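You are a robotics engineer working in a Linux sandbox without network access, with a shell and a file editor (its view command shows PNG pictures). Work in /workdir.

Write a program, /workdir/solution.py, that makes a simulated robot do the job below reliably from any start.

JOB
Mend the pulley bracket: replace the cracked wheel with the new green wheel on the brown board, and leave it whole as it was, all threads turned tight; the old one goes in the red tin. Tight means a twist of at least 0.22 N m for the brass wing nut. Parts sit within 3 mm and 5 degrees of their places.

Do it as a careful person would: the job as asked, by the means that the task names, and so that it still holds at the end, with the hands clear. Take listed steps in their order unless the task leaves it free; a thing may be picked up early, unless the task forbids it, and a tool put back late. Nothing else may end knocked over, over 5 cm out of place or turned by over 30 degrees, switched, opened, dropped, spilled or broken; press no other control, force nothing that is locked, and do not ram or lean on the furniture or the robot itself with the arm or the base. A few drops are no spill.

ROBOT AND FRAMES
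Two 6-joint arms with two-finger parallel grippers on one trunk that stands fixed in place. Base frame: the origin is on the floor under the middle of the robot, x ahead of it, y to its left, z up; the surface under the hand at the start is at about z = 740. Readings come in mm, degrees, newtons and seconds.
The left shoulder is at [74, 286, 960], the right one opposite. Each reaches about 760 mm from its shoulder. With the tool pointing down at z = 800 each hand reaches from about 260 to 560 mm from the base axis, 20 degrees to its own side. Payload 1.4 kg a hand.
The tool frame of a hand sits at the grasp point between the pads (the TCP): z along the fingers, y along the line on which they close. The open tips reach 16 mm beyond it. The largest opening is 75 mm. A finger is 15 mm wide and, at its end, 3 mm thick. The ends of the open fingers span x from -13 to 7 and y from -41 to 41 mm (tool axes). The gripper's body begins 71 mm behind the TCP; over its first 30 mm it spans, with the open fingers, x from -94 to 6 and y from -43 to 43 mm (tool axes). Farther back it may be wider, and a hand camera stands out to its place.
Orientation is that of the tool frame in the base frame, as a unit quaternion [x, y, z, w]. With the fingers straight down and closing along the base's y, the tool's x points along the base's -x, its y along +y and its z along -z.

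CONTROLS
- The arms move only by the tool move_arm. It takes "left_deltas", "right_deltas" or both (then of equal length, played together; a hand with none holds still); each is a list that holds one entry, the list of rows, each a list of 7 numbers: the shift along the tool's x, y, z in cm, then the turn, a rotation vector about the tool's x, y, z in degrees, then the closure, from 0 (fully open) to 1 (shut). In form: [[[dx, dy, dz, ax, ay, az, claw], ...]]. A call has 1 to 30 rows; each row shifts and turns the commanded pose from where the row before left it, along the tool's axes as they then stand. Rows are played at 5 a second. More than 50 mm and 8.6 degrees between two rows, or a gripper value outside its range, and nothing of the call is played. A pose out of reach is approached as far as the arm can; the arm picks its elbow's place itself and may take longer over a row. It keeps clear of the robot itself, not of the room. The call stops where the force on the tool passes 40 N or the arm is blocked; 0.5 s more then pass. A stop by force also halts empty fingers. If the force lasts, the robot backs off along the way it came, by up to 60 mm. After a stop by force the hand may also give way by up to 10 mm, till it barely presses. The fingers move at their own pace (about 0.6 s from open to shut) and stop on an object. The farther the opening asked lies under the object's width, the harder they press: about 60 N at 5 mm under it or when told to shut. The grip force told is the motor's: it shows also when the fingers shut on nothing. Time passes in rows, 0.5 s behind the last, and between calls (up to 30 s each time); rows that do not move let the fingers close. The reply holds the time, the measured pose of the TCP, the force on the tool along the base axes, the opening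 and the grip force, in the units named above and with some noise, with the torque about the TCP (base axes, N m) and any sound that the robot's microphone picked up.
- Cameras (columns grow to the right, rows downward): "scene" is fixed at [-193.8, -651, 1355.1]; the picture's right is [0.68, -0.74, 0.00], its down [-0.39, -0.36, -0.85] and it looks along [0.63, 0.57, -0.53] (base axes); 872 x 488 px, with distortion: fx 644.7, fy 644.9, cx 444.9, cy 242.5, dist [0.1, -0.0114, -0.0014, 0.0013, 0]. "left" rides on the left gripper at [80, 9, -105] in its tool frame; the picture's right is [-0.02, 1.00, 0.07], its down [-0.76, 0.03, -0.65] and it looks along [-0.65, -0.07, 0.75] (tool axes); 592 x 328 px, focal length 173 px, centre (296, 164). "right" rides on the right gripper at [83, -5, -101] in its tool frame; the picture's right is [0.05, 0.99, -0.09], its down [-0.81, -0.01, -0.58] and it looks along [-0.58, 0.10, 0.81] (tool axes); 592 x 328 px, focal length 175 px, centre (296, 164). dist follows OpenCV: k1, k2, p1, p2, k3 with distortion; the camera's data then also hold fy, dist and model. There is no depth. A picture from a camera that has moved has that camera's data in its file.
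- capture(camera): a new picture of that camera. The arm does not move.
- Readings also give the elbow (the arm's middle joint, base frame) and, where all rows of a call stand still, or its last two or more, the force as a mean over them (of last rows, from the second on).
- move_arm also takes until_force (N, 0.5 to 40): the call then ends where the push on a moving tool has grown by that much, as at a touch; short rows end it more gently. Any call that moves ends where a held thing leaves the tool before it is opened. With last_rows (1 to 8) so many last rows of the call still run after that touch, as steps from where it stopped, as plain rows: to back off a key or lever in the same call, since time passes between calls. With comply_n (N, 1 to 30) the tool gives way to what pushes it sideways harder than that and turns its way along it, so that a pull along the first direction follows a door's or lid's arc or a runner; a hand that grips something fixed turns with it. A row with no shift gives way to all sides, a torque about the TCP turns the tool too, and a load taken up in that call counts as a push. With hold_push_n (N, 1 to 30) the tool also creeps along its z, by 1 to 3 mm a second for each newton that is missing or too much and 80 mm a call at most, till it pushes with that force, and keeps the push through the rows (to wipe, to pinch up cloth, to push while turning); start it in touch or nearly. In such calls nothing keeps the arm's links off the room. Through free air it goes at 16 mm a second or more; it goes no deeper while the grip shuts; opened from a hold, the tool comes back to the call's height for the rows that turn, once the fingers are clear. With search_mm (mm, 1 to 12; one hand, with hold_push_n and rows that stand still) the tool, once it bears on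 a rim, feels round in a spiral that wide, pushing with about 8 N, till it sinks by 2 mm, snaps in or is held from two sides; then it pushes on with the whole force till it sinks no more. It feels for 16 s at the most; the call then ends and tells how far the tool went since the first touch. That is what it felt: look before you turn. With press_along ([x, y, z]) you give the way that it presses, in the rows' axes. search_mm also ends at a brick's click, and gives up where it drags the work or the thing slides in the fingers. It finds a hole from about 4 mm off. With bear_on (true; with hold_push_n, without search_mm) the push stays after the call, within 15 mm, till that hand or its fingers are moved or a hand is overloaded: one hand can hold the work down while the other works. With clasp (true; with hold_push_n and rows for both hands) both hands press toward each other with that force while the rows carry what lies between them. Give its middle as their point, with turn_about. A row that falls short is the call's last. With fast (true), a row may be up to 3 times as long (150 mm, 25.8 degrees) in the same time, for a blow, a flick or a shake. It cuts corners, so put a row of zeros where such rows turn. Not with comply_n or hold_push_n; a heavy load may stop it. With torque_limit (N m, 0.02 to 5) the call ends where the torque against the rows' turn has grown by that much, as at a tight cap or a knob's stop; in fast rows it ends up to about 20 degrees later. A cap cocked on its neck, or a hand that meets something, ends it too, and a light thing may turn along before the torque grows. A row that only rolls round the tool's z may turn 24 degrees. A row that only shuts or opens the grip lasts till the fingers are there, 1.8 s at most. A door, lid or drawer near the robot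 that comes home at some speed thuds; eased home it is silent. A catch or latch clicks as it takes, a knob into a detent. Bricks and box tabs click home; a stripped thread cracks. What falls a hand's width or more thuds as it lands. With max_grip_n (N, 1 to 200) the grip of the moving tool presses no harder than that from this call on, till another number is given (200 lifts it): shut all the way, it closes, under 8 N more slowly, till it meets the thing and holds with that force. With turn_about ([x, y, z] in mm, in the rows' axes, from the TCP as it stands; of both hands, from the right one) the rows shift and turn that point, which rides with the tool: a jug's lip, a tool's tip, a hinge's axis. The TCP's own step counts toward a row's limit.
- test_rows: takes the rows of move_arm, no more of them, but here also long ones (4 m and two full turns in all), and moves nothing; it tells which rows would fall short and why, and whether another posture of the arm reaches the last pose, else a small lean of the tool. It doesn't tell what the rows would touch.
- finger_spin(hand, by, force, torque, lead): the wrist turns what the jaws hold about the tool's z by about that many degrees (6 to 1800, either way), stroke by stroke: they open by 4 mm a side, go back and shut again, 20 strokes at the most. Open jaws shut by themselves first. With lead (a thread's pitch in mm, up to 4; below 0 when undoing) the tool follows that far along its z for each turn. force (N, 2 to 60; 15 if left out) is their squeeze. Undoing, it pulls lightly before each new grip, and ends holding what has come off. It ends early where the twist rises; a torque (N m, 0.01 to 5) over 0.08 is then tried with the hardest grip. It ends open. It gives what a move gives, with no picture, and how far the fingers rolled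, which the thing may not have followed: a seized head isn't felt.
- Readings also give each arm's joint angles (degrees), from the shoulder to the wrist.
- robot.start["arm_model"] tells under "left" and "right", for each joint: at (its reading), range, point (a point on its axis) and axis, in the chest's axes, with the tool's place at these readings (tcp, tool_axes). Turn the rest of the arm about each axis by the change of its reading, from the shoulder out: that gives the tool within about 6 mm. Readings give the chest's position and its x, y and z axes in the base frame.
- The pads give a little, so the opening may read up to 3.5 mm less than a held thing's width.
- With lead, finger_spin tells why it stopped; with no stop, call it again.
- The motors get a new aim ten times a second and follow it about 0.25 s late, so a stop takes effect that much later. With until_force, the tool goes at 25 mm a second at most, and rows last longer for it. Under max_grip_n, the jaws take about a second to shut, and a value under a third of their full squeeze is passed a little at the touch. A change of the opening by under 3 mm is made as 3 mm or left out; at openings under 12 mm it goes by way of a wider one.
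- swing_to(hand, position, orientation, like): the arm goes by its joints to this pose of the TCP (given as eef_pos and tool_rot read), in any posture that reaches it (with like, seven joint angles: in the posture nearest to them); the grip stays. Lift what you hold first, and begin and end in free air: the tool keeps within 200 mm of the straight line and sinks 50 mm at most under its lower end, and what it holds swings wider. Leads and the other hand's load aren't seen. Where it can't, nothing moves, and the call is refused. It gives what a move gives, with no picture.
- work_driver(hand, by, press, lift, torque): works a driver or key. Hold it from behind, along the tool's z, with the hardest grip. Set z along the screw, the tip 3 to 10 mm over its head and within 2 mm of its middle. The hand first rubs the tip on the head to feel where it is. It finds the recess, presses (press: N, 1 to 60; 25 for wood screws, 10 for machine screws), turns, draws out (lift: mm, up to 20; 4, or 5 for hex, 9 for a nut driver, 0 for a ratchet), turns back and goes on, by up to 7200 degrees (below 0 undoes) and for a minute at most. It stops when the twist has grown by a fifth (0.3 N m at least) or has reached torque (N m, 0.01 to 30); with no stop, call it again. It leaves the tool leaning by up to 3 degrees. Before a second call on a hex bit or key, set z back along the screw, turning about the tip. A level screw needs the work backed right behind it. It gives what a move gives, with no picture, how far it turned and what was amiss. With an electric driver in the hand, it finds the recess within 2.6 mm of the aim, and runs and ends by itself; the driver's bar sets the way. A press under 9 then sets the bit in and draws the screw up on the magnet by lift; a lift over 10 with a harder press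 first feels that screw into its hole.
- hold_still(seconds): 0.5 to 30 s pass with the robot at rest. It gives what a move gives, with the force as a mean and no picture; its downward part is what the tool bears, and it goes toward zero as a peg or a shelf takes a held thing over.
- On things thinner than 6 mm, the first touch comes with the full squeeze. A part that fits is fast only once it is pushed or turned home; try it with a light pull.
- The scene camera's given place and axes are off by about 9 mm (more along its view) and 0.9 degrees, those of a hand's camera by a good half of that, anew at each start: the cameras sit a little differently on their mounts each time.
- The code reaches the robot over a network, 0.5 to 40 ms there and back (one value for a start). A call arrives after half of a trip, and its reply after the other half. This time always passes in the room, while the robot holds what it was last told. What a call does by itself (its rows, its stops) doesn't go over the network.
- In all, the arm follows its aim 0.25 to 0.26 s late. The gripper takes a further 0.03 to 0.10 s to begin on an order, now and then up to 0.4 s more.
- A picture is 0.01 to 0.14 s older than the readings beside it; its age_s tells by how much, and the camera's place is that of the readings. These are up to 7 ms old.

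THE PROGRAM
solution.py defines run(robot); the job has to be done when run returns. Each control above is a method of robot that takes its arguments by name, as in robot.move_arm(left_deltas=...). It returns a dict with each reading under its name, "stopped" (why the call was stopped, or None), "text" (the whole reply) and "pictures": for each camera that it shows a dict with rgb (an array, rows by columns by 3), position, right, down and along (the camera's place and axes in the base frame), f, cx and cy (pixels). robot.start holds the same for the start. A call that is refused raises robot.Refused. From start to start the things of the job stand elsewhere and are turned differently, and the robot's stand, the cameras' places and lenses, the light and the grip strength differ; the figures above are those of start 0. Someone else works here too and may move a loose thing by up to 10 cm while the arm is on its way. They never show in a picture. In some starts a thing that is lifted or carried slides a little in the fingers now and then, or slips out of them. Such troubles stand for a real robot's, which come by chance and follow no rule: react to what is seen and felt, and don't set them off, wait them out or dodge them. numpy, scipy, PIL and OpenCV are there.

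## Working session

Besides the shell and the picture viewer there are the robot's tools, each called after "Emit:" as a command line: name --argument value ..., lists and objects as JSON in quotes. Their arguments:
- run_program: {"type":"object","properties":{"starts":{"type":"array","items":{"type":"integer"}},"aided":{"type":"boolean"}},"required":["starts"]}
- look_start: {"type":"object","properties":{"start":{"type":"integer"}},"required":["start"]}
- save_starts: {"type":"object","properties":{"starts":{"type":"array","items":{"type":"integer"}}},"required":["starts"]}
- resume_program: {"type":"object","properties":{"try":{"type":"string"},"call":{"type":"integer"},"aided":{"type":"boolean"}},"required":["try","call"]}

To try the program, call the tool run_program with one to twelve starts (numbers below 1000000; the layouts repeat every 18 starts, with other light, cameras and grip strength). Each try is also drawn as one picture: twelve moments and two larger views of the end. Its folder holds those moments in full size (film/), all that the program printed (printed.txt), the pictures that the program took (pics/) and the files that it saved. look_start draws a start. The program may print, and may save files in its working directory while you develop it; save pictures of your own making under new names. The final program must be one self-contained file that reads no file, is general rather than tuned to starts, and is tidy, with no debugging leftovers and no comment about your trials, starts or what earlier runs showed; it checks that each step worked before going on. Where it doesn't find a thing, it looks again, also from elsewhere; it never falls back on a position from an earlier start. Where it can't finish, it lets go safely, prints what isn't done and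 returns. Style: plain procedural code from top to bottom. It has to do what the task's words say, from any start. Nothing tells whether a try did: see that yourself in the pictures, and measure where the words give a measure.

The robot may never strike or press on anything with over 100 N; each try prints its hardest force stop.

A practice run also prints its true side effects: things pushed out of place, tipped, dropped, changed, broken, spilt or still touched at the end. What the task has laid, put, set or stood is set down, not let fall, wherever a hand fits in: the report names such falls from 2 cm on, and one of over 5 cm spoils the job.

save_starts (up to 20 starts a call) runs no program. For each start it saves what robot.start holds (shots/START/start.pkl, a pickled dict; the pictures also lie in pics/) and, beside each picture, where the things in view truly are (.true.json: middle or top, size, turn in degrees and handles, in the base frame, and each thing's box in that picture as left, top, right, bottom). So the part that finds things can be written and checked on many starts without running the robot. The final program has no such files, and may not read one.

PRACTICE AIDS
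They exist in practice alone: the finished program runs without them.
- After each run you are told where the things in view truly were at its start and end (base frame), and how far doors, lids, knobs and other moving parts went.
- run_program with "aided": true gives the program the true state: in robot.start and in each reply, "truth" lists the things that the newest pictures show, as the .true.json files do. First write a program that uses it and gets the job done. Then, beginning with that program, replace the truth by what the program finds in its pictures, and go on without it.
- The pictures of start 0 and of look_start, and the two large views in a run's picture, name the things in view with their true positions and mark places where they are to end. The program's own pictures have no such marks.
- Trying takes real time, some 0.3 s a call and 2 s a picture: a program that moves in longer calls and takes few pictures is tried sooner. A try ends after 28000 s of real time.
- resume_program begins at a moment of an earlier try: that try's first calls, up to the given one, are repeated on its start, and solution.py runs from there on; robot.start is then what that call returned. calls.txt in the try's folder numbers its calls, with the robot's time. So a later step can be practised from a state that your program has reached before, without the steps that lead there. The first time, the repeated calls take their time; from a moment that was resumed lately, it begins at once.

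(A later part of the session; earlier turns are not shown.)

```bash
cd /workdir; wc -l dev/src/*; cat dev/src/a_head* dev/src/b_arm*
```

```text
  136 dev/src/a_head.py
  245 dev/src/b_arm.py
   67 dev/src/c_shapes.py
  377 dev/src/d_vision.py
  228 dev/src/e_parts.py
  255 dev/src/f_handle.py
  395 dev/src/g_job.py
 1703 total
"""Replace the cracked wheel of the pulley bracket.

The work is planned in the board frame: its origin lies on the board under the
middle of the bracket, x points away from the robot, y along the bracket to its
wall plate, z up. Lengths are in mm, angles in degrees, poses are 4x4 matrices.
A hand's pose is that of its pinch point, just behind the fingertips.
"""
import cv2
import numpy as np
from scipy.optimize import least_squares
from scipy.spatial import ConvexHull, cKDTree
from scipy.spatial.transform import Rotation

HANDS = ("left", "right")
SIDE = {"left": 1, "right": -1}
OTHER = {"left": "right", "right": "left"}

# The arm: places of its first joints, link lengths and joint ranges.
ARM_BASE = np.array([60.0, 300.0, 960.0])
SHOULDER, UPPER_ARM, FOREARM, WRIST, FOREARM_BEND = 20.0, 264.0, 252.2, 73.8, 13.77
WRIST_TO_TCP = np.array([44.0, 0.0, 166.5])
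JOINT_LOW = np.array([-145.0, -88.0, 30.0, -88.0, -88.0, -118.0])
JOINT_HIGH = np.array([145.0, 118.0, 175.0, 88.0, 88.0, 118.0])
JOINT_STIFFNESS = np.array([450.0, 450.0, 450.0, 12.0, 12.0, 12.0])
PINCH = np.array([1.0, 0.0, 11.0])
FULL_OPENING = 75.0
# Outline of a finger as its camera sees it: tool x, thickness, tool z.
FINGER = np.array([[-39.1, 0, -33.6], [-16.4, 0, 1.8], [-3.8, 0, 16], [6.7, 0, 16],
                   [7.5, 2.5, 16], [7.3, 5.2, 2.1], [7.5, 7.4, -11.3], [7.5, 15.3, -30.2],
                   [7.5, 21.7, -45.6]])

# The bracket: places of its axles and studs, and heights of the parts' undersides.
AXLES = (-99.0, -33.0, 33.0, 99.0)
STUD_Y, STUD_TOP, AXLE_TOP = 155.0, 63.5, 30.0
WHEEL_SEAT, BAR_SEAT, NUT_SEAT, THREAD_TOP, CAP_SEAT = 6.0, 23.5, 31.5, 39.0, 55.5
PITCH = 1.25
BOARD_X, BOARD_Y, TABLE = (-150.0, 70.0), 450.0, -8.0
TIN_INSIDE, TIN_FLOOR = (50.0, 40.0), 4.0

# For each grasp: height of the pinch over the part's underside, width there, jaw opening.
GRASPS = {"cap": (11.0, 15.0, 32.0), "nut": (10.0, 15.6, 26.0), "wings": (13.5, 40.0, 52.0),
          "bar": (9.0, 22.0, 36.0), "wheel": (11.5, 52.0, 61.0)}
BAR_GRASP_Y = 131.0
RESTING_PLACES = {"cap": (-120, 195), "nut": (-120, 135), "bar": (-66, 0), "wheel": (-116, 55)}
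LEANS = [(lean, 0) for lean in range(15, 39)]
BAR_LEANS = LEANS[:15] + [(30, slant) for slant in range(13)]
RIGHTING_LEANS = range(-40, 46, 5)
TIP = 9.0
CLEAR = 95.0
TIGHT = 0.45
FORK_GAP, FORK_UP, SWING = 24.0, 74.0, 100.0
HUB_FLAT = -22.5
PLAY = {1: 46.0, -1: 52.0}

# For each colour of a part, the kinds of things that may pass for it in a picture.
LOOKS_LIKE = {"green": ["wheel"], "red": [], "brass": ["nut"], "black": ["cap", "bracket", "bar"],
              "cream": ["nut"], "steel": ["bracket", "cap"]}
# How small parts can lie on the flat: tipped by one angle, rolled about their axis by the other.
WAYS_TO_LIE = {"cap": [(0, 0), (90, 0), (180, 0)],
               "nut": [(0, 0), (90, -18), (90, 18), (122, 0), (180, 0)]}
LEANING_DOUBT = {"cap": 0.2, "nut": 0.1, "wheel": 0.08, "bar": 0.1, "tin": 0.3}
COMPASS = np.array([np.cos(np.arange(24) * np.pi / 12), np.sin(np.arange(24) * np.pi / 12)])

state = {}
arms = {}
parts = {}


class Failed(Exception):
    """A step of the job did not work."""


# ---------------------------------------------------------------- geometry

def frame(rotation=np.eye(3), place=(0, 0, 0)):
    pose = np.eye(4)
    pose[:3, :3], pose[:3, 3] = rotation, place
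    return pose


def shift(x=0.0, y=0.0, z=0.0):
    return frame(place=(x, y, z))


def turn(axes, degrees):
    return Rotation.from_euler(axes, degrees, degrees=True).as_matrix()


def upright(x, y, z, yaw=0.0):
    return frame(turn("z", yaw), (x, y, z))


def inverse(pose):
    return frame(pose[:3, :3].T, -pose[:3, :3].T @ pose[:3, 3])


def apply(pose, points):
    return np.asarray(points, float) @ pose[:3, :3].T + pose[:3, 3]


def turn_vector(rotation):
    return Rotation.from_matrix(rotation).as_rotvec(degrees=True)


def turn_by(vector):
    return Rotation.from_rotvec(vector, degrees=True).as_matrix()


def difference(pose, other):
    """Shift and turn, in the outer frame, that lead from other to pose."""
    return np.r_[pose[:3, 3] - other[:3, 3], turn_vector(pose[:3, :3] @ other[:3, :3].T)]


def displaced(pose, change):
    return frame(turn_by(change[3:]) @ pose[:3, :3], pose[:3, 3] + change[:3])


def heading(vector):
    return np.degrees(np.arctan2(vector[1], vector[0]))


def wrap(angle, period=360.0):
    return (angle + period / 2) % period - period / 2


def tilt(pose):
    return np.degrees(np.arccos(np.clip(pose[2, 2], -1, 1)))


def length(vector):
    return float(np.linalg.norm(vector))


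def hand_pose(place, yaw, lean, slant=0.0):
    """Fingers down, their tips leaning towards the heading yaw and slanting away from the robot."""
    return frame(turn("YZY", [-slant, yaw, 180 - lean]), place)
# ---------------------------------------------------------------- arm model

def forward(hand, joints):
    """Pose of the pinch point in the base frame."""
    pitch = np.cumsum(joints[1:4])
    angles = np.radians(pitch - [0, FOREARM_BEND, 0])
    links = np.array([UPPER_ARM, FOREARM, WRIST])
    out, bearing = SHOULDER + links @ np.sin(angles), np.radians(joints[0])
    wrist = ARM_BASE * [1, SIDE[hand], 1] + [out * np.cos(bearing), out * np.sin(bearing),
                                             links @ np.cos(angles)]
    rotation = turn("ZYX", [joints[0], pitch[2], joints[4]]) @ turn("z", joints[5])
    return frame(rotation, wrist + rotation @ (WRIST_TO_TCP + PINCH))


def joints_for(hand, pose):
    """Joint angles for a pose in the base frame; out of reach, the elbow comes out straight."""
    rotation = pose[:3, :3]
    wrist = pose[:3, 3] - rotation @ (WRIST_TO_TCP + PINCH) - ARM_BASE * [1, SIDE[hand], 1]
    bearing = heading(wrist)
    pitch, side, roll = Rotation.from_matrix(turn("z", -bearing) @ rotation).as_euler("YXZ", True)
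    pitch %= 360
    out = np.hypot(*wrist[:2]) - SHOULDER - WRIST * np.sin(np.radians(pitch))
    up = wrist[2] - WRIST * np.cos(np.radians(pitch))
    cosine = (out ** 2 + up ** 2 - UPPER_ARM ** 2 - FOREARM ** 2) / (2 * UPPER_ARM * FOREARM)
    bend = np.arccos(np.clip(cosine, -1, 1))
    shoulder = heading([up, out]) - heading([UPPER_ARM + FOREARM * np.cos(bend),
                                             FOREARM * np.sin(bend)])
    elbow = np.degrees(bend) + FOREARM_BEND
    return np.array([bearing, shoulder, elbow, pitch - shoulder - elbow, side, roll])


def joint_errors(errors, joints):
    """What the true joint angles have over their readings: offsets and sag."""
    sag = errors[9] * (np.sin(np.radians(joints[1])) - 0.6)
    return np.r_[0, errors[4] + sag, errors[5:9]]


def to_board(hand, joints, errors):
    return inverse(upright(*errors[:4])) @ forward(hand, joints + joint_errors(errors, joints))


def motor_joints(hand, pose):
    """The joint readings at which the hand truly has this pose in the board frame."""
    arm = arms[hand]
    joints = joints_for(hand, upright(*arm["errors"][:4]) @ displaced(pose, -arm["rest"]))
    return joints - joint_errors(arm["errors"], joints)


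def where(hand):
    """True pose of the hand in the board frame."""
    arm = arms[hand]
    return displaced(to_board(hand, joints_for(hand, arm["read"]), arm["errors"]), arm["rest"])


def in_reach(hand, pose):
    joints = motor_joints(hand, pose)
    return np.all((joints > JOINT_LOW) & (joints < JOINT_HIGH))


def least_lean(hand, stations, leans=LEANS):
    """The first lean and slant with which the hand reaches each place and heading, or None."""
    for lean in leans:
        if all(in_reach(hand, hand_pose(place, yaw, *lean)) for place, yaw in stations):
            return lean
    return None


def bearing_to(hand, place):
    base = apply(inverse(upright(*arms[hand]["errors"][:4])), ARM_BASE * [1, SIDE[hand], 1])
    return heading(np.asarray(place)[:2] - base[:2])


def wrist_gap(hand, pose):
    """How much room a hand at this pose leaves between its wrist and the other one."""
    wrists = [apply(each, -WRIST_TO_TCP - PINCH)
              for each in (aim_for(hand, pose), arms[OTHER[hand]]["read"])]
    return length((wrists[0] - wrists[1])[:2]) - 152


def learn_pose(hand, seen):
    """Refit the board's place and the arm's joint errors to all poses seen so far."""
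    arm = arms[hand]
    joints = joints_for(hand, arm["read"])
    if all(np.abs(joints - old).max() > 4 for old, _ in arm["sightings"]):
        arm["sightings"].append((joints, seen))

        def misfit(errors):
            gaps = [difference(pose, to_board(hand, old, errors)) * [1, 1, 1, 4, 4, 4]
                    for old, pose in arm["sightings"][-30:]]
            prior = (errors[4:] - [0, 0, 0, 0, 0, 0.7]) / [0.4, 0.4, 4, 4, 4, 0.4]
            return np.concatenate(gaps + [prior])

        arm["errors"] = least_squares(misfit, arm["errors"], loss="soft_l1", max_nfev=25).x
    arm["rest"] = difference(seen, to_board(hand, joints, arm["errors"]))


# ---------------------------------------------------------------- motion

def take_readings(reply):
    state["snaps"] += "snap" in reply["text"]
    for hand in HANDS:
        tcp = frame(Rotation.from_quat(reply[hand + "_tool_rot"]).as_matrix(),
                    reply[hand + "_eef_pos"])
        arms[hand].update(read=tcp @ shift(*PINCH), opening=reply[hand + "_opening"],
                          force=np.array(reply[hand + "_wrist_force"]),
                          torque=np.array(reply[hand + "_ft_torque"]))


def row_to(hand, aim):
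    arm = arms[hand]
    step = shift(*PINCH) @ inverse(arm["aim"]) @ aim @ shift(*-PINCH)
    way, spin = step[:3, 3].round(1), turn_vector(step[:3, :3]).round(1)
    arm["aim"] = arm["aim"] @ shift(*-PINCH) @ frame(turn_by(spin), way) @ shift(*PINCH)
    return np.r_[way / 10, spin, 1 - arm["gap"] / FULL_OPENING].tolist()


def play(tracks, **options):
    """Send each hand's motors through its poses in the base frame. False if that was cut short."""
    for first in range(0, max(map(len, tracks.values())), 30):
        deltas = {hand + "_deltas": [[row_to(hand, aim) for aim in aims[first:first + 30]]]
                  for hand, aims in tracks.items()}
        fast = any(length(row[:3]) > 4.9 or length(row[3:6]) > 8.5
                   for rows, in deltas.values() for row in rows)
        reply = state["robot"].move_arm(**deltas, fast=fast, **options)
        take_readings(reply)
        if reply["stopped"] or "out of reach" in reply["text"]:
            for hand in tracks:
                arms[hand]["aim"] = arms[hand]["read"]
            return False
    return True


def between(start, end, share):
    """A pose on the way from start to end; the hand swings round by its front."""
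    yaws = [wrap(heading(pose[:, 1]) - 90) for pose in (start, end)]
    first, last = (turn("z", -yaw) @ pose[:3, :3] for yaw, pose in zip(yaws, (start, end)))
    leaning = turn_by(share * turn_vector(last @ first.T)) @ first
    return frame(turn("z", np.interp(share, (0, 1), yaws)) @ leaning,
                 (start + share * (end - start))[:3, 3])


def pace(start, end, speed):
    """How much of a move is done after each of its rows, easing in and out."""
    half = difference(between(start, end, 0.5), start)
    way, swing = 2 * length(half[:3]), 2 * length(half[3:])
    if way < 5 and swing < 3:
        return [1.0]
    cruise = 5 * max(way / speed, swing / np.clip(0.7 * speed, 35, 110))
    weights = np.r_[0.5, np.ones(int(np.ceil(max(cruise - 1.3, 0)))), 0.6, 0.2]
    return np.cumsum(weights) / weights.sum()


def glide(*stops, speed=160.0):
    """Go straight from stop to stop; each holds poses in the base frame, by hand."""
    tracks = {hand: [arms[hand]["aim"]] for hand in stops[0]}
    for stop in stops:
        shares = max((pace(tracks[hand][-1], stop[hand], speed) for hand in stop), key=len)
        for hand in stop:
            tracks[hand] += [between(tracks[hand][-1], stop[hand], share) for share in shares]
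    return play({hand: track[1:] for hand, track in tracks.items()})


def aim_for(hand, pose):
    return forward(hand, motor_joints(hand, pose))


def move(*stops, speed=160.0):
    """Go straight from stop to stop; each holds poses in the board frame, by hand."""
    return glide(*({hand: aim_for(hand, pose) for hand, pose in stop.items()} for stop in stops),
                 speed=speed)


def raised(poses, by):
    return {hand: shift(z=by) @ pose for hand, pose in poses.items()}


def at_least(poses, height):
    return {hand: shift(z=max(height - pose[2, 3], 0)) @ pose for hand, pose in poses.items()}


def travel(poses, height=CLEAR):
    """Go to the poses, over the top of all that stands on the board."""
    here = {hand: where(hand) for hand in poses}
    gaps = [difference(poses[hand], here[hand]) for hand in poses]
    stops = [poses]
    if any(length(gap[:2]) > 12 or length(gap[3:]) > 25 for gap in gaps):
        stops = [at_least(end, height) for end in (here, poses)
                 if any(pose[2, 3] < height - 3 for pose in end.values())] + stops
    if not move(*stops):
        raise Failed("a move was cut short")


def settle(poses, within=0.6):
    """In free air, take out what the soft joints leave between the hands and their poses."""
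    for _ in range(3):
        if any(where(hand)[2, 3] > pose[2, 3] + 4 and arms[hand]["force"][2] > 12
               for hand, pose in poses.items()):
            raise Failed("something lay under the fingers")
        off = {hand: pose for hand, pose in poses.items()
               if length(difference(pose, where(hand)) * [1, 1, 0.5, 0.3, 0.3, 0.3]) > within}
        if not off:
            return
        for hand in off:
            arm = arms[hand]
            arm["aim"] = displaced(arm["aim"], 0.8 * difference(arm["read"], arm["aim"]))
        move(off, speed=40)


def set_fingers(hands, opening, squeeze=200.0):
    for hand in hands:
        arms[hand]["gap"] = opening
    play({hand: [arms[hand]["aim"]] * 2 for hand in hands}, max_grip_n=squeeze)


def push(poses, way, force, step=3.0):
    """Go up or down by way in short steps; each hand stops where it meets the force.

    Gives the poses last asked for, and the hands that met the force."""
    resting = {hand: arms[hand]["force"][2] for hand in poses}
    poses, met = dict(poses), []
    count = int(np.ceil(abs(way) / step))
    for _ in range(count):
        going = raised({hand: poses[hand] for hand in poses if hand not in met}, way / count)
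        poses.update(going)
        whole = move(going)
        met += [hand for hand in going
                if not whole or (resting[hand] - arms[hand]["force"][2]) * np.sign(way) > force]
        note("  push", *["%s %.1f>%.1f F%.1f" % (h[0], poses[h][2, 3], where(h)[2, 3], arms[h]["force"][2] - resting[h]) for h in going])  #DEV
        if len(met) == len(poses) or np.ptp([pose[2, 3] for pose in poses.values()]) > 14:
            break
    return poses, met


def go_home(*hands):
    travel({hand: hand_pose((-80, SIDE[hand] * 220, 110), 0, 15) for hand in hands})


def loaded_aim(hand, pose, force):
    """The aim at which the soft joints press straight down with this force at this pose."""
    joints = motor_joints(hand, pose)
    levers = np.array([forward(hand, joints + step)[2, 3] - forward(hand, joints)[2, 3]
                       for step in 0.01 * np.eye(6)]) / np.radians(0.01) / 1000
    return forward(hand, joints - np.degrees(force * levers / JOINT_STIFFNESS))
```

```bash
cd /workdir; cat dev/src/c_shapes* dev/src/d_vision*
```

```text
# ---------------------------------------------------------------- shapes

def solid(corners, outline=True):
    """A convex body: its faces' planes, and its edges in short pieces with their two faces."""
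    hull = ConvexHull(np.array(corners, float))
    ends, faces = [], []
    for index, neighbours in enumerate(hull.neighbors):
        for other in neighbours[neighbours > index]:
            pair = hull.equations[[index, other]]
            if outline and pair[0, :3] @ pair[1, :3] < 0.9999:
                a, b = hull.points[np.intersect1d(hull.simplices[index], hull.simplices[other])]
                stops = np.linspace(a, b, int(length(b - a) / 20) + 2)
                ends += zip(stops[:-1], stops[1:])
                faces += [pair] * (len(stops) - 1)
    return {"corners": hull.points[hull.vertices],
            "planes": np.unique(hull.equations.round(5), axis=0),
            "ends": np.reshape(ends, (-1, 2, 3)), "faces": np.reshape(faces, (-1, 2, 4))}


def box(xs, ys, zs):
    return np.array([(x, y, z) for x in xs for y in ys for z in zs], float)


def block(xs, ys, zs):
    return solid(box(xs, ys, zs))


def turned(profile, y=0.0, outline=True):
    """A round body about an upright axis, from pairs of radius and height."""
    angles = np.linspace(0, 2 * np.pi, 36 if profile[0][0] > 10 else 20, endpoint=False)
    return solid([(r * np.cos(a), y + r * np.sin(a), z) for r, z in profile for a in angles],
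                 outline)


def hole(radius, z, y=0.0):
    return turned([(radius, z), (radius - 0.05, z + 0.01)], y)


def make_shapes():
    """Bodies of each kind of thing, about the middle of its underside."""
    bracket = [block((-149.9, 69.6), (-449.5, 449.5), (-7.5, 0)),
               block((-21.65, 21.65), (-194.5, 189.1), (0, 5.4)),
               block((-44.9, 44.9), (189.1, 195), (0, 69.7))]
    bracket += [turned([(4, 5.4), (4, AXLE_TOP)], y) for y in AXLES]
    for s in (-1, 1):
        bracket += [turned([(7.5, 5.4), (7.5, BAR_SEAT)], s * STUD_Y, outline=False),
                    turned([(4, BAR_SEAT), (4, STUD_TOP - 1), (3.2, STUD_TOP)], s * STUD_Y),
                    block((-13.8, 13.8), (s * 195.7, s * 204.4), (0, 5.7))]
        bracket += [block((t * 22.6, t * 31.4), (s * 141.2, s * 168.8), (0, 5.7)) for t in (-1, 1)]
    wing = [(7, 2.5), (12.6, 3.2), (20, 12.4), (18.2, 19.8), (12.2, 19.8), (7, 9.9)]
    nut = [turned([(7.8, 0), (7.8, 10)])]
    nut += [solid([(x, s * y, z) for y, z in wing for x in (-1.75, 1.75)]) for s in (-1, 1)]
    bar = [block((-11, 11), (-172, 172), (0, 7.85))]
    bar += [hole(4.85, 7.85, y) for y in AXLES + (-STUD_Y, STUD_Y)]
    angles = np.radians(np.r_[0:360:30, 89.9:360:90] + 0.05)
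    ways = np.c_[np.cos(angles), np.sin(angles)]
    tin = [solid([(*corner, z) for radius, z in ((5, 0), (8, 28.8), (7, 30))
                  for corner in np.sign(ways) * [47, 37] + radius * ways])]
    return {"bracket": bracket, "nut": nut, "bar": bar, "tin": tin,
            "wheel": [turned([(25.9, 0), (25.9, 15.8)]), hole(4.6, 15.8)],
            "cap": [turned([(7.45, 0), (7.45, 14.5), (5, 17)]), hole(4.5, 0)]}


SHAPES = make_shapes()
CORNERS = {kind: np.vstack([body["corners"] for body in SHAPES[kind]]) for kind in SHAPES}


# ---------------------------------------------------------------- fitting shapes to pictures

def camera_pose(picture):
    axes = np.array([picture["right"], picture["down"], picture["along"]], float).T
    return frame(Rotation.from_matrix(axes).as_matrix(), picture["position"])


def make_view(picture):
    """A picture ready for use; 'pose' is its camera's pose, 'hidden' marks what the hands cover."""
    rgb = np.asarray(picture["rgb"], np.float32)
    return {"rgb": rgb, "light": (rgb / 255) ** 2.2, "f": picture["f"],
            "centre": np.array([picture["cx"], picture["cy"]]) - 0.5,
            "pose": camera_pose(picture), "hidden": np.zeros(rgb.shape[:2], np.uint8)}


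def project(view, points):
    """Pixels of points that are given in the camera's frame."""
    return view["f"] * points[..., :2] / np.maximum(points[..., 2:], 1.0) + view["centre"]


def pixels_of(view, points):
    return project(view, apply(inverse(view["pose"]), points))


def on_level(view, pixels, height):
    """Where the rays through these pixels meet a level plane."""
    rays = np.c_[(np.reshape(pixels, (-1, 2)) - view["centre"]) / view["f"],
                 np.ones(np.size(pixels) // 2)] @ view["pose"][:3, :3].T
    eye = view["pose"][:3, 3]
    return eye + rays * (height - eye[2]) / np.minimum(rays[:, 2:], -1e-3)


def sample(image, pixels, method=cv2.INTER_LINEAR):
    pixels = pixels.astype(np.float32)
    return cv2.remap(image, pixels[..., 0], pixels[..., 1], method)


def in_sight(view, pixels):
    rows, columns = view["hidden"].shape
    inside = np.all((pixels > 5) & (pixels < [columns - 6, rows - 6]), axis=1)
    x, y = pixels[inside].round().astype(int).T
    inside[inside] = view["hidden"][y, x] == 0
    return inside


def silhouette(view, hulls, grow=0):
    """Mask of convex point sets that are given in the camera's frame."""
    mask = np.zeros_like(view["hidden"])
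    for points in hulls:
        if points[:, 2].max() > 10:
            cv2.fillConvexPoly(mask, cv2.convexHull(project(view, points).round().astype(np.int32)), 1)
    return cv2.dilate(mask, np.ones((2 * grow + 1, 2 * grow + 1), np.uint8))


def gripper_hulls(opening):
    """Convex point sets that cover a gripper, about its pinch point."""
    tip = np.vstack([FINGER[1:7], [-25, 0, -11.3]])
    root = np.array([FINGER[6], FINGER[1], [8, 36, -66], [8, 0, -72], [-66, 0, -72], [-66, 28, -72]])
    hulls = [(half + [0, opening / 2, 0]) * [1, s, 1] for half in (tip, root) for s in (-1, 1)]
    hulls.append(box((8, -94), (-50, 50), (-64, -110)))
    return [hull - PINCH for hull in hulls]


def covered(body, eye, points):
    """Which of the points the body hides from the eye."""
    normals, offsets = body["planes"][:, :3], body["planes"][:, 3] + 0.2
    slope = (points - eye) @ normals.T
    crossing = -(normals @ eye + offsets) / np.where(np.abs(slope) < 1e-9, 1e-9, slope)
    enter = np.where(slope < 0, crossing, 0).max(axis=1)
    return enter < np.where(slope >= 0, crossing, 1).min(axis=1).clip(max=1)


def outline_points(view, things, screens=()):
    """Points about 2 px apart on the visible edges of things, with directions and weights.

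    Things and screens are pairs of a kind and a pose; the points are in the camera's frame."""
    things, screens = ([(kind, inverse(view["pose"]) @ pose) for kind, pose in group]
                       for group in (things, screens))
    pieces = []
    for kind, pose in things:
        eye = np.r_[inverse(pose)[:3, 3], 1]
        for body in SHAPES[kind]:
            front = body["faces"] @ eye > 0
            sharp = np.sum(body["faces"][:, 0, :3] * body["faces"][:, 1, :3], axis=1) < 0.5
            shown = (front[:, 0] != front[:, 1]) | (front[:, 0] & sharp)
            pieces.append(apply(pose, body["ends"][shown]))
    ends = np.vstack(pieces)
    ends = ends[ends[:, :, 2].min(axis=1) > 25]
    spans = np.linalg.norm(project(view, ends[:, 1]) - project(view, ends[:, 0]), axis=1)
    counts = np.ceil(spans / 2.2).clip(1, 60).astype(int)
    piece = np.repeat(np.arange(len(ends)), counts)
    along = (np.arange(len(piece)) - (np.cumsum(counts) - counts)[piece] + 0.5) / counts[piece]
    ways = (ends[:, 1] - ends[:, 0])[piece]
    points = ends[piece, 0] + along[:, None] * ways
    keep = np.nonzero(in_sight(view, project(view, points)) & (spans[piece] > 0.1))[0]
    for kind, pose in things + screens:
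        back = inverse(pose)
        for body in SHAPES[kind]:
            keep = keep[~covered(body, back[:3, 3], apply(back, points[keep]))]
    return points[keep], ways[keep], (spans / counts / 2.2)[piece][keep]


def image_normals(view, points, ways):
    pixels = project(view, points)
    along = project(view, points + 1e-3 * ways) - pixels
    along /= np.linalg.norm(along, axis=1, keepdims=True) + 1e-12
    return pixels, along[:, ::-1] * [-1, 1]


def edges_across(view, pixels, normals, reach):
    """Offsets and strengths of the picture's edges along each normal."""
    steps = np.arange(-reach - 1, reach + 1.01, 0.5)
    lines = pixels[:, None] + steps[:, None] * normals[:, None]
    aside = (normals[:, ::-1] * [1, -1])[:, None]
    light = sum(sample(view["light"], lines + k * aside, cv2.INTER_CUBIC) for k in (-1, 0, 1)) / 3
    slope = np.linalg.norm(light[:, 2:] - light[:, :-2], axis=2)
    before, here, after = slope[:, :-2], slope[:, 1:-1], slope[:, 2:]
    contrast = 116 * here / (np.abs(light[:, 2:-2]).mean(axis=2) + 0.01) ** 0.55
    peak = (here >= before) & (here > after) & (contrast > 8)
    peak &= here > 0.3 * cv2.dilate(here, np.ones((1, 9), np.uint8))
    offsets = steps[2:-2] + 0.25 * (before - after) / np.minimum(before - 2 * here + after, -1e-9)
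    return np.where(peak, offsets, 0), peak * contrast / (contrast + 25)


def crowded(pixels, normals):
    """Which outline points have another edge so near that the two blur together."""
    a, b = cKDTree(pixels).query_pairs(2.8, output_type="ndarray").T
    gap = pixels[b] - pixels[a]
    across = np.abs(np.sum(gap * normals[a], axis=1))
    beside = (across > 0.6) & (np.sum(gap ** 2, axis=1) - across ** 2 < 1.5)
    return np.isin(np.arange(len(pixels)), np.r_[a[beside], b[beside]])


def probe(view, things, screens, reach):
    """Outline points, their pixels per mm across the outline, their weights, the edges nearby."""
    points, ways, weights = outline_points(view, things, screens)
    if len(points) < 8:
        return None
    pixels, normals = image_normals(view, points, ways)
    depth = points[:, 2:]
    pulls = view["f"] / depth * np.c_[normals, -np.sum(normals * points[:, :2] / depth, axis=1)]
    return (apply(view["pose"], points), pulls @ view["pose"][:3, :3].T,
            weights * np.where(crowded(pixels, normals), 0.2, 1),
            *edges_across(view, pixels, normals, reach))


def fit_edges(views, things, pose, slack, screens, reaches):
    """Move a rigid group of things till its outline lies on the edges in the views.

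    Slack tells how far the group's pose may be off along and about its own axes. Gives the new
    pose, the share of the outline that found an edge, and how many points that amounts to."""
    stiffness = 0.5 / np.r_[slack[:3], np.radians(slack[3:])] ** 2
    moved = np.zeros(6)
    for reach in reaches:
        placed = [(kind, pose @ inner) for kind, inner in things]
        probes = list(filter(None, (probe(view, placed, screens, reach) for view in views)))
        if not probes:
            return pose, 0.0, 0.0
        points, pulls, weights, offsets, strengths = map(np.concatenate, zip(*probes))
        local, every = apply(inverse(pose), points), np.arange(len(points))
        for _ in range(5):
            gaps = offsets - np.sum((apply(pose, local) - points) * pulls, axis=1)[:, None]
            votes = strengths / (1 + (gaps / (0.6 * reach - 0.7)) ** 2) ** 2
            best = votes.argmax(axis=1)
            gap, weight = gaps[every, best], votes[every, best] * weights
            slopes = np.c_[pulls @ pose[:3, :3], np.cross(local, pulls @ pose[:3, :3])]
            step = np.linalg.solve(slopes.T @ (slopes * weight[:, None]) + np.diag(stiffness),
                                   slopes.T @ (weight * gap) - stiffness * moved)
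            moved += step
            pose = pose @ frame(turn_by(np.degrees(step[3:])), step[:3])
    found = weights @ ((np.abs(gap) < 0.8) & (weight > 0))
    return pose, found / weights.sum(), found


def merit(fit):
    return fit[1] ** 3 * fit[2]


def edge_maps(view):
    """How much edge there is around each pixel, for twelve directions."""
    if "edges" not in view:
        smooth = cv2.GaussianBlur(view["rgb"], (0, 0), 0.7)
        dx, dy = cv2.Sobel(smooth, -1, 1, 0) / 8, cv2.Sobel(smooth, -1, 0, 1) / 8
        xx, yy, xy = np.sum(dx * dx, axis=2), np.sum(dy * dy, axis=2), np.sum(dx * dy, axis=2)
        angle, strength = 0.5 * np.arctan2(2 * xy, xx - yy), (xx + yy) / (xx + yy + 144)
        maps = [strength * np.cos(angle - k * np.pi / 12) ** 8 * (view["hidden"] == 0)
                for k in range(12)]
        view["edges"] = np.array([cv2.GaussianBlur(m, (0, 0), 1.5)
                                  - 0.7 * cv2.GaussianBlur(m, (0, 0), 6) for m in maps])
    return view["edges"]


def slide_search(view, things, pose, span):
    """The group's pose, slid by up to span pixels to where its outline meets most edges."""
    points, ways, weights = outline_points(view, [(k, pose @ p) for k, p in things])
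    if len(points) < 8:
        return pose
    maps = np.pad(edge_maps(view), ((0, 0), (span, span), (span, span)))
    pixels, normals = image_normals(view, points, ways)
    bins = np.round(heading(normals.T) / 15).astype(int) % 12
    score = sum(weight * maps[k, y:y + 2 * span + 1, x:x + 2 * span + 1]
                for k, (x, y), weight in zip(bins, pixels.round().astype(int), weights))
    y, x = np.array(np.unravel_index(score.argmax(), score.shape)) - span
    return shift(*view["pose"][:3, :2] @ [x, y] * np.median(points[:, 2]) / view["f"]) @ pose


# ---------------------------------------------------------------- where the hands are

def finger_outline(opening):
    """Points on both fingers' outlines, about the pinch point, and the outlines' directions."""
    points, ways = [], []
    for s in (-1, 1):
        corners = (FINGER + [0, opening / 2, 0]) * [1, s, 1] - PINCH
        for a, b, count in zip(corners[:-1], corners[1:], (14, 5, 4, 2, 6, 6, 8, 8)):
            points += [a + (k + 0.5) / count * (b - a) for k in range(count)]
            ways += [s * (b - a)] * count
    return np.array(points), np.array(ways)


def calibrate_mount(hand, view):
    """Find how the camera sits on its gripper from the fingers' dark outlines."""
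    arm = arms[hand]
    given = inverse(arm["read"]) @ view["pose"]
    points, ways = finger_outline(arm["opening"])
    _, normals = image_normals(view, apply(inverse(given), points), ways @ given[:3, :3])
    grey = cv2.GaussianBlur(np.log(view["rgb"].max(axis=2) + 20), (0, 0), 0.8)
    grid = np.mgrid[-13:13.1:1.0, -13:13.1:1.0, -21:21.1:2.0].reshape(3, -1).T
    pixels = project(view, apply(inverse(given), points) - grid[:, None])
    contrast = sample(grey, pixels + 1.5 * normals) - sample(grey, pixels - 1.5 * normals)
    change = np.r_[grid[np.abs(contrast.clip(-0.5, 0.5).sum(axis=1)).argmax()], 0, 0, 0]

    def outline_at(change):
        return project(view, apply(inverse(given @ frame(turn_by(change[3:]), change[:3])), points))

    for reach in (3, 2):
        pixels = outline_at(change)
        offsets, strengths = edges_across(view, pixels, normals, reach)
        edge = pixels + normals * offsets[np.arange(len(points)), strengths.argmax(axis=1), None]
        weights = strengths.max(axis=1) * 3

        def misfit(change):
            gaps = np.sum((outline_at(change) - edge) * normals, axis=1)
            return np.r_[gaps * weights, change[3:] / 0.35]

        result = least_squares(misfit, change, loss="cauchy")
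        change = result.x
    share = np.mean((np.abs(result.fun[:-3]) < 1) & (weights > 0))
    return given @ frame(turn_by(change[3:]), change[:3]), share


def holders(name):
    return [hand for hand in HANDS if arms[hand]["load"] == name]


def pose_of(name):
    hands = holders(name)
    return where(hands[0]) @ arms[hands[0]]["grip"] if hands else parts[name]["pose"]


def fixed_things():
    """The bracket on its board and the parts that are known to sit on it."""
    return [("bracket", np.eye(4))] + [(part["kind"], part["pose"]) for part in parts.values()
                                       if part["at"] == "bracket"]


def hide_hands(view):
    """Mark what the grippers and their loads cover in a view."""
    hulls = []
    for hand in HANDS:
        if "errors" in arms[hand]:
            pose = inverse(view["pose"]) @ where(hand)
            hulls += [apply(pose, hull) for hull in gripper_hulls(arms[hand]["opening"])
                      if hand == view["hand"] or apply(pose, hull)[:, 2].min() > 10]
    view["hidden"] = silhouette(view, hulls, 2)


def locate_camera(view, guess, search=False):
    """Fit the bracket to a view. Gives the camera's pose and how well it fits."""
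    hand = where(view["hand"])
    things = [(kind, inverse(hand) @ pose) for kind, pose in fixed_things()]
    screens = [(part["kind"], pose_of(name)) for name, part in parts.items()
               if part["at"] in ("hand", "board")]
    start = view["pose"] @ inverse(guess) @ hand
    slack, reaches = (1, 1.5, 0.7, 0.2, 0.2, 0.2), (6, 4, 2.5, 2)
    if search:
        start = slide_search(view, things, start, 30)
        slack, reaches = (60, 60, 60, 14, 14, 14), (12, 8, 5, 3, 2)
    pose, share, count = fit_edges([view], things, start, slack, screens, reaches)
    return hand @ inverse(pose) @ view["pose"], share, count


def search_camera(view, best, rounds):
    """Try to better a poor fit of the camera's pose by starting from poses around it."""
    chance = np.random.default_rng(0)
    for _ in range(rounds):
        if best[1] > 0.87:
            break
        jolt = frame(turn_by(chance.normal(0, 2.5, 3)), chance.normal(0, 14, 3))
        best = max(best, locate_camera(view, jolt @ best[0], search=True), key=merit)
    return best


def photograph(hand):
    view = make_view(state["robot"].capture(camera=hand)["pictures"][hand])
    view["hand"] = hand
    return view


def look(hand, learn=True):
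    """Take a picture with a hand's camera and tell from it where the hand truly is."""
    arm, view = arms[hand], photograph(hand)
    view["pose"] = where(hand) @ arm["mount"]
    hide_hands(view)
    fit = locate_camera(view, view["pose"])
    if fit[1] < 0.8:
        fit = max(fit, locate_camera(view, view["pose"], search=True), key=merit)
    pose, share, count = search_camera(view, fit, 20 if len(arm["sightings"]) < 4 else 0)
    view["sure"] = share > 0.55 and count > 60
    note("look", hand, "%.2f %d" % (share, count), difference(pose @ inverse(arm["mount"]), where(hand)), view=view, pose=pose)  #DEV
    if view["sure"]:
        view["pose"] = pose
        if learn:
            learn_pose(hand, pose @ inverse(arm["mount"]))
    return view


def green_mask(view):
    red, green, blue = np.moveaxis(cv2.GaussianBlur(view["rgb"], (0, 0), 0.8) + 4, 2, 0)
    return (green > 1.25 * red) & (green > 1.05 * blue) & (green > 35) & (view["hidden"] == 0)


def bracket_guesses(view, level):
    """Likely places of the bracket in the base frame, each with the axle that lacks green."""
    ground = np.mgrid[250:750:4, -500:500:4].transpose(1, 2, 0).astype(float)
    green = sample(green_mask(view).astype(np.float32),
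                   pixels_of(view, np.dstack([ground, np.full(ground.shape[:2], level + 18)])))
    green = np.tanh(6 * cv2.GaussianBlur(green, (0, 0), 3))
    cells = np.dstack(np.meshgrid(np.arange(green.shape[1]), np.arange(green.shape[0])))
    guesses = {}
    for yaw in range(-36, 37, 2):
        along = turn("z", yaw)[1::-1, 1] / 4
        wheels = [sample(green, cells + y * along) for y in AXLES]
        for odd in range(4):
            score = sum(wheels) - 2 * wheels[odd]
            if score.max() > guesses.get(odd, (0,))[0]:
                x, y = ground[np.unravel_index(score.argmax(), score.shape)]
                guesses[odd] = (score.max(), np.array([x, y, level, yaw]))
    return [guess for _, guess in sorted(guesses.values(), key=lambda g: -g[0])]


def find_bracket(hand):
    """Look over the table till the hand's camera has found its own fingers and the bracket."""
    arm, side = arms[hand], SIDE[hand]
    for x, y, z, yaw in ((380, 180, 940, 0), (400, 130, 960, -10), (350, 260, 920, -10)):
        glide({hand: hand_pose((x, side * y, z), side * yaw, 18)})
        view = photograph(hand)
        arm["mount"], fingers = calibrate_mount(hand, view)
        view["pose"] = arm["read"] @ arm["mount"]
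        fits = []
        for guess in bracket_guesses(view, 748.0):
            arm["errors"] = np.r_[guess, np.zeros(6)]
            view["pose"] = where(hand) @ arm["mount"]
            hide_hands(view)
            fits.append(search_camera(view, locate_camera(view, view["pose"], search=True), 20))
            if fits[-1][1] > 0.87:
                break
        pose, share, count = max(fits, key=merit, default=(None, 0, 0))
        note("find", hand, fingers, [(round(float(f[1]), 2), int(f[2])) for f in fits], view=view, pose=pose)  #DEV
        if fingers > 0.7 and share > 0.82 and count > 250:
            board = arm["read"] @ arm["mount"] @ inverse(pose)
            arm["errors"][:4] = [*board[:3, 3], heading(board[:, 0])]
            learn_pose(hand, pose @ inverse(arm["mount"]))
            view["pose"] = pose
            return view
    raise Failed("the bracket was not found")
```

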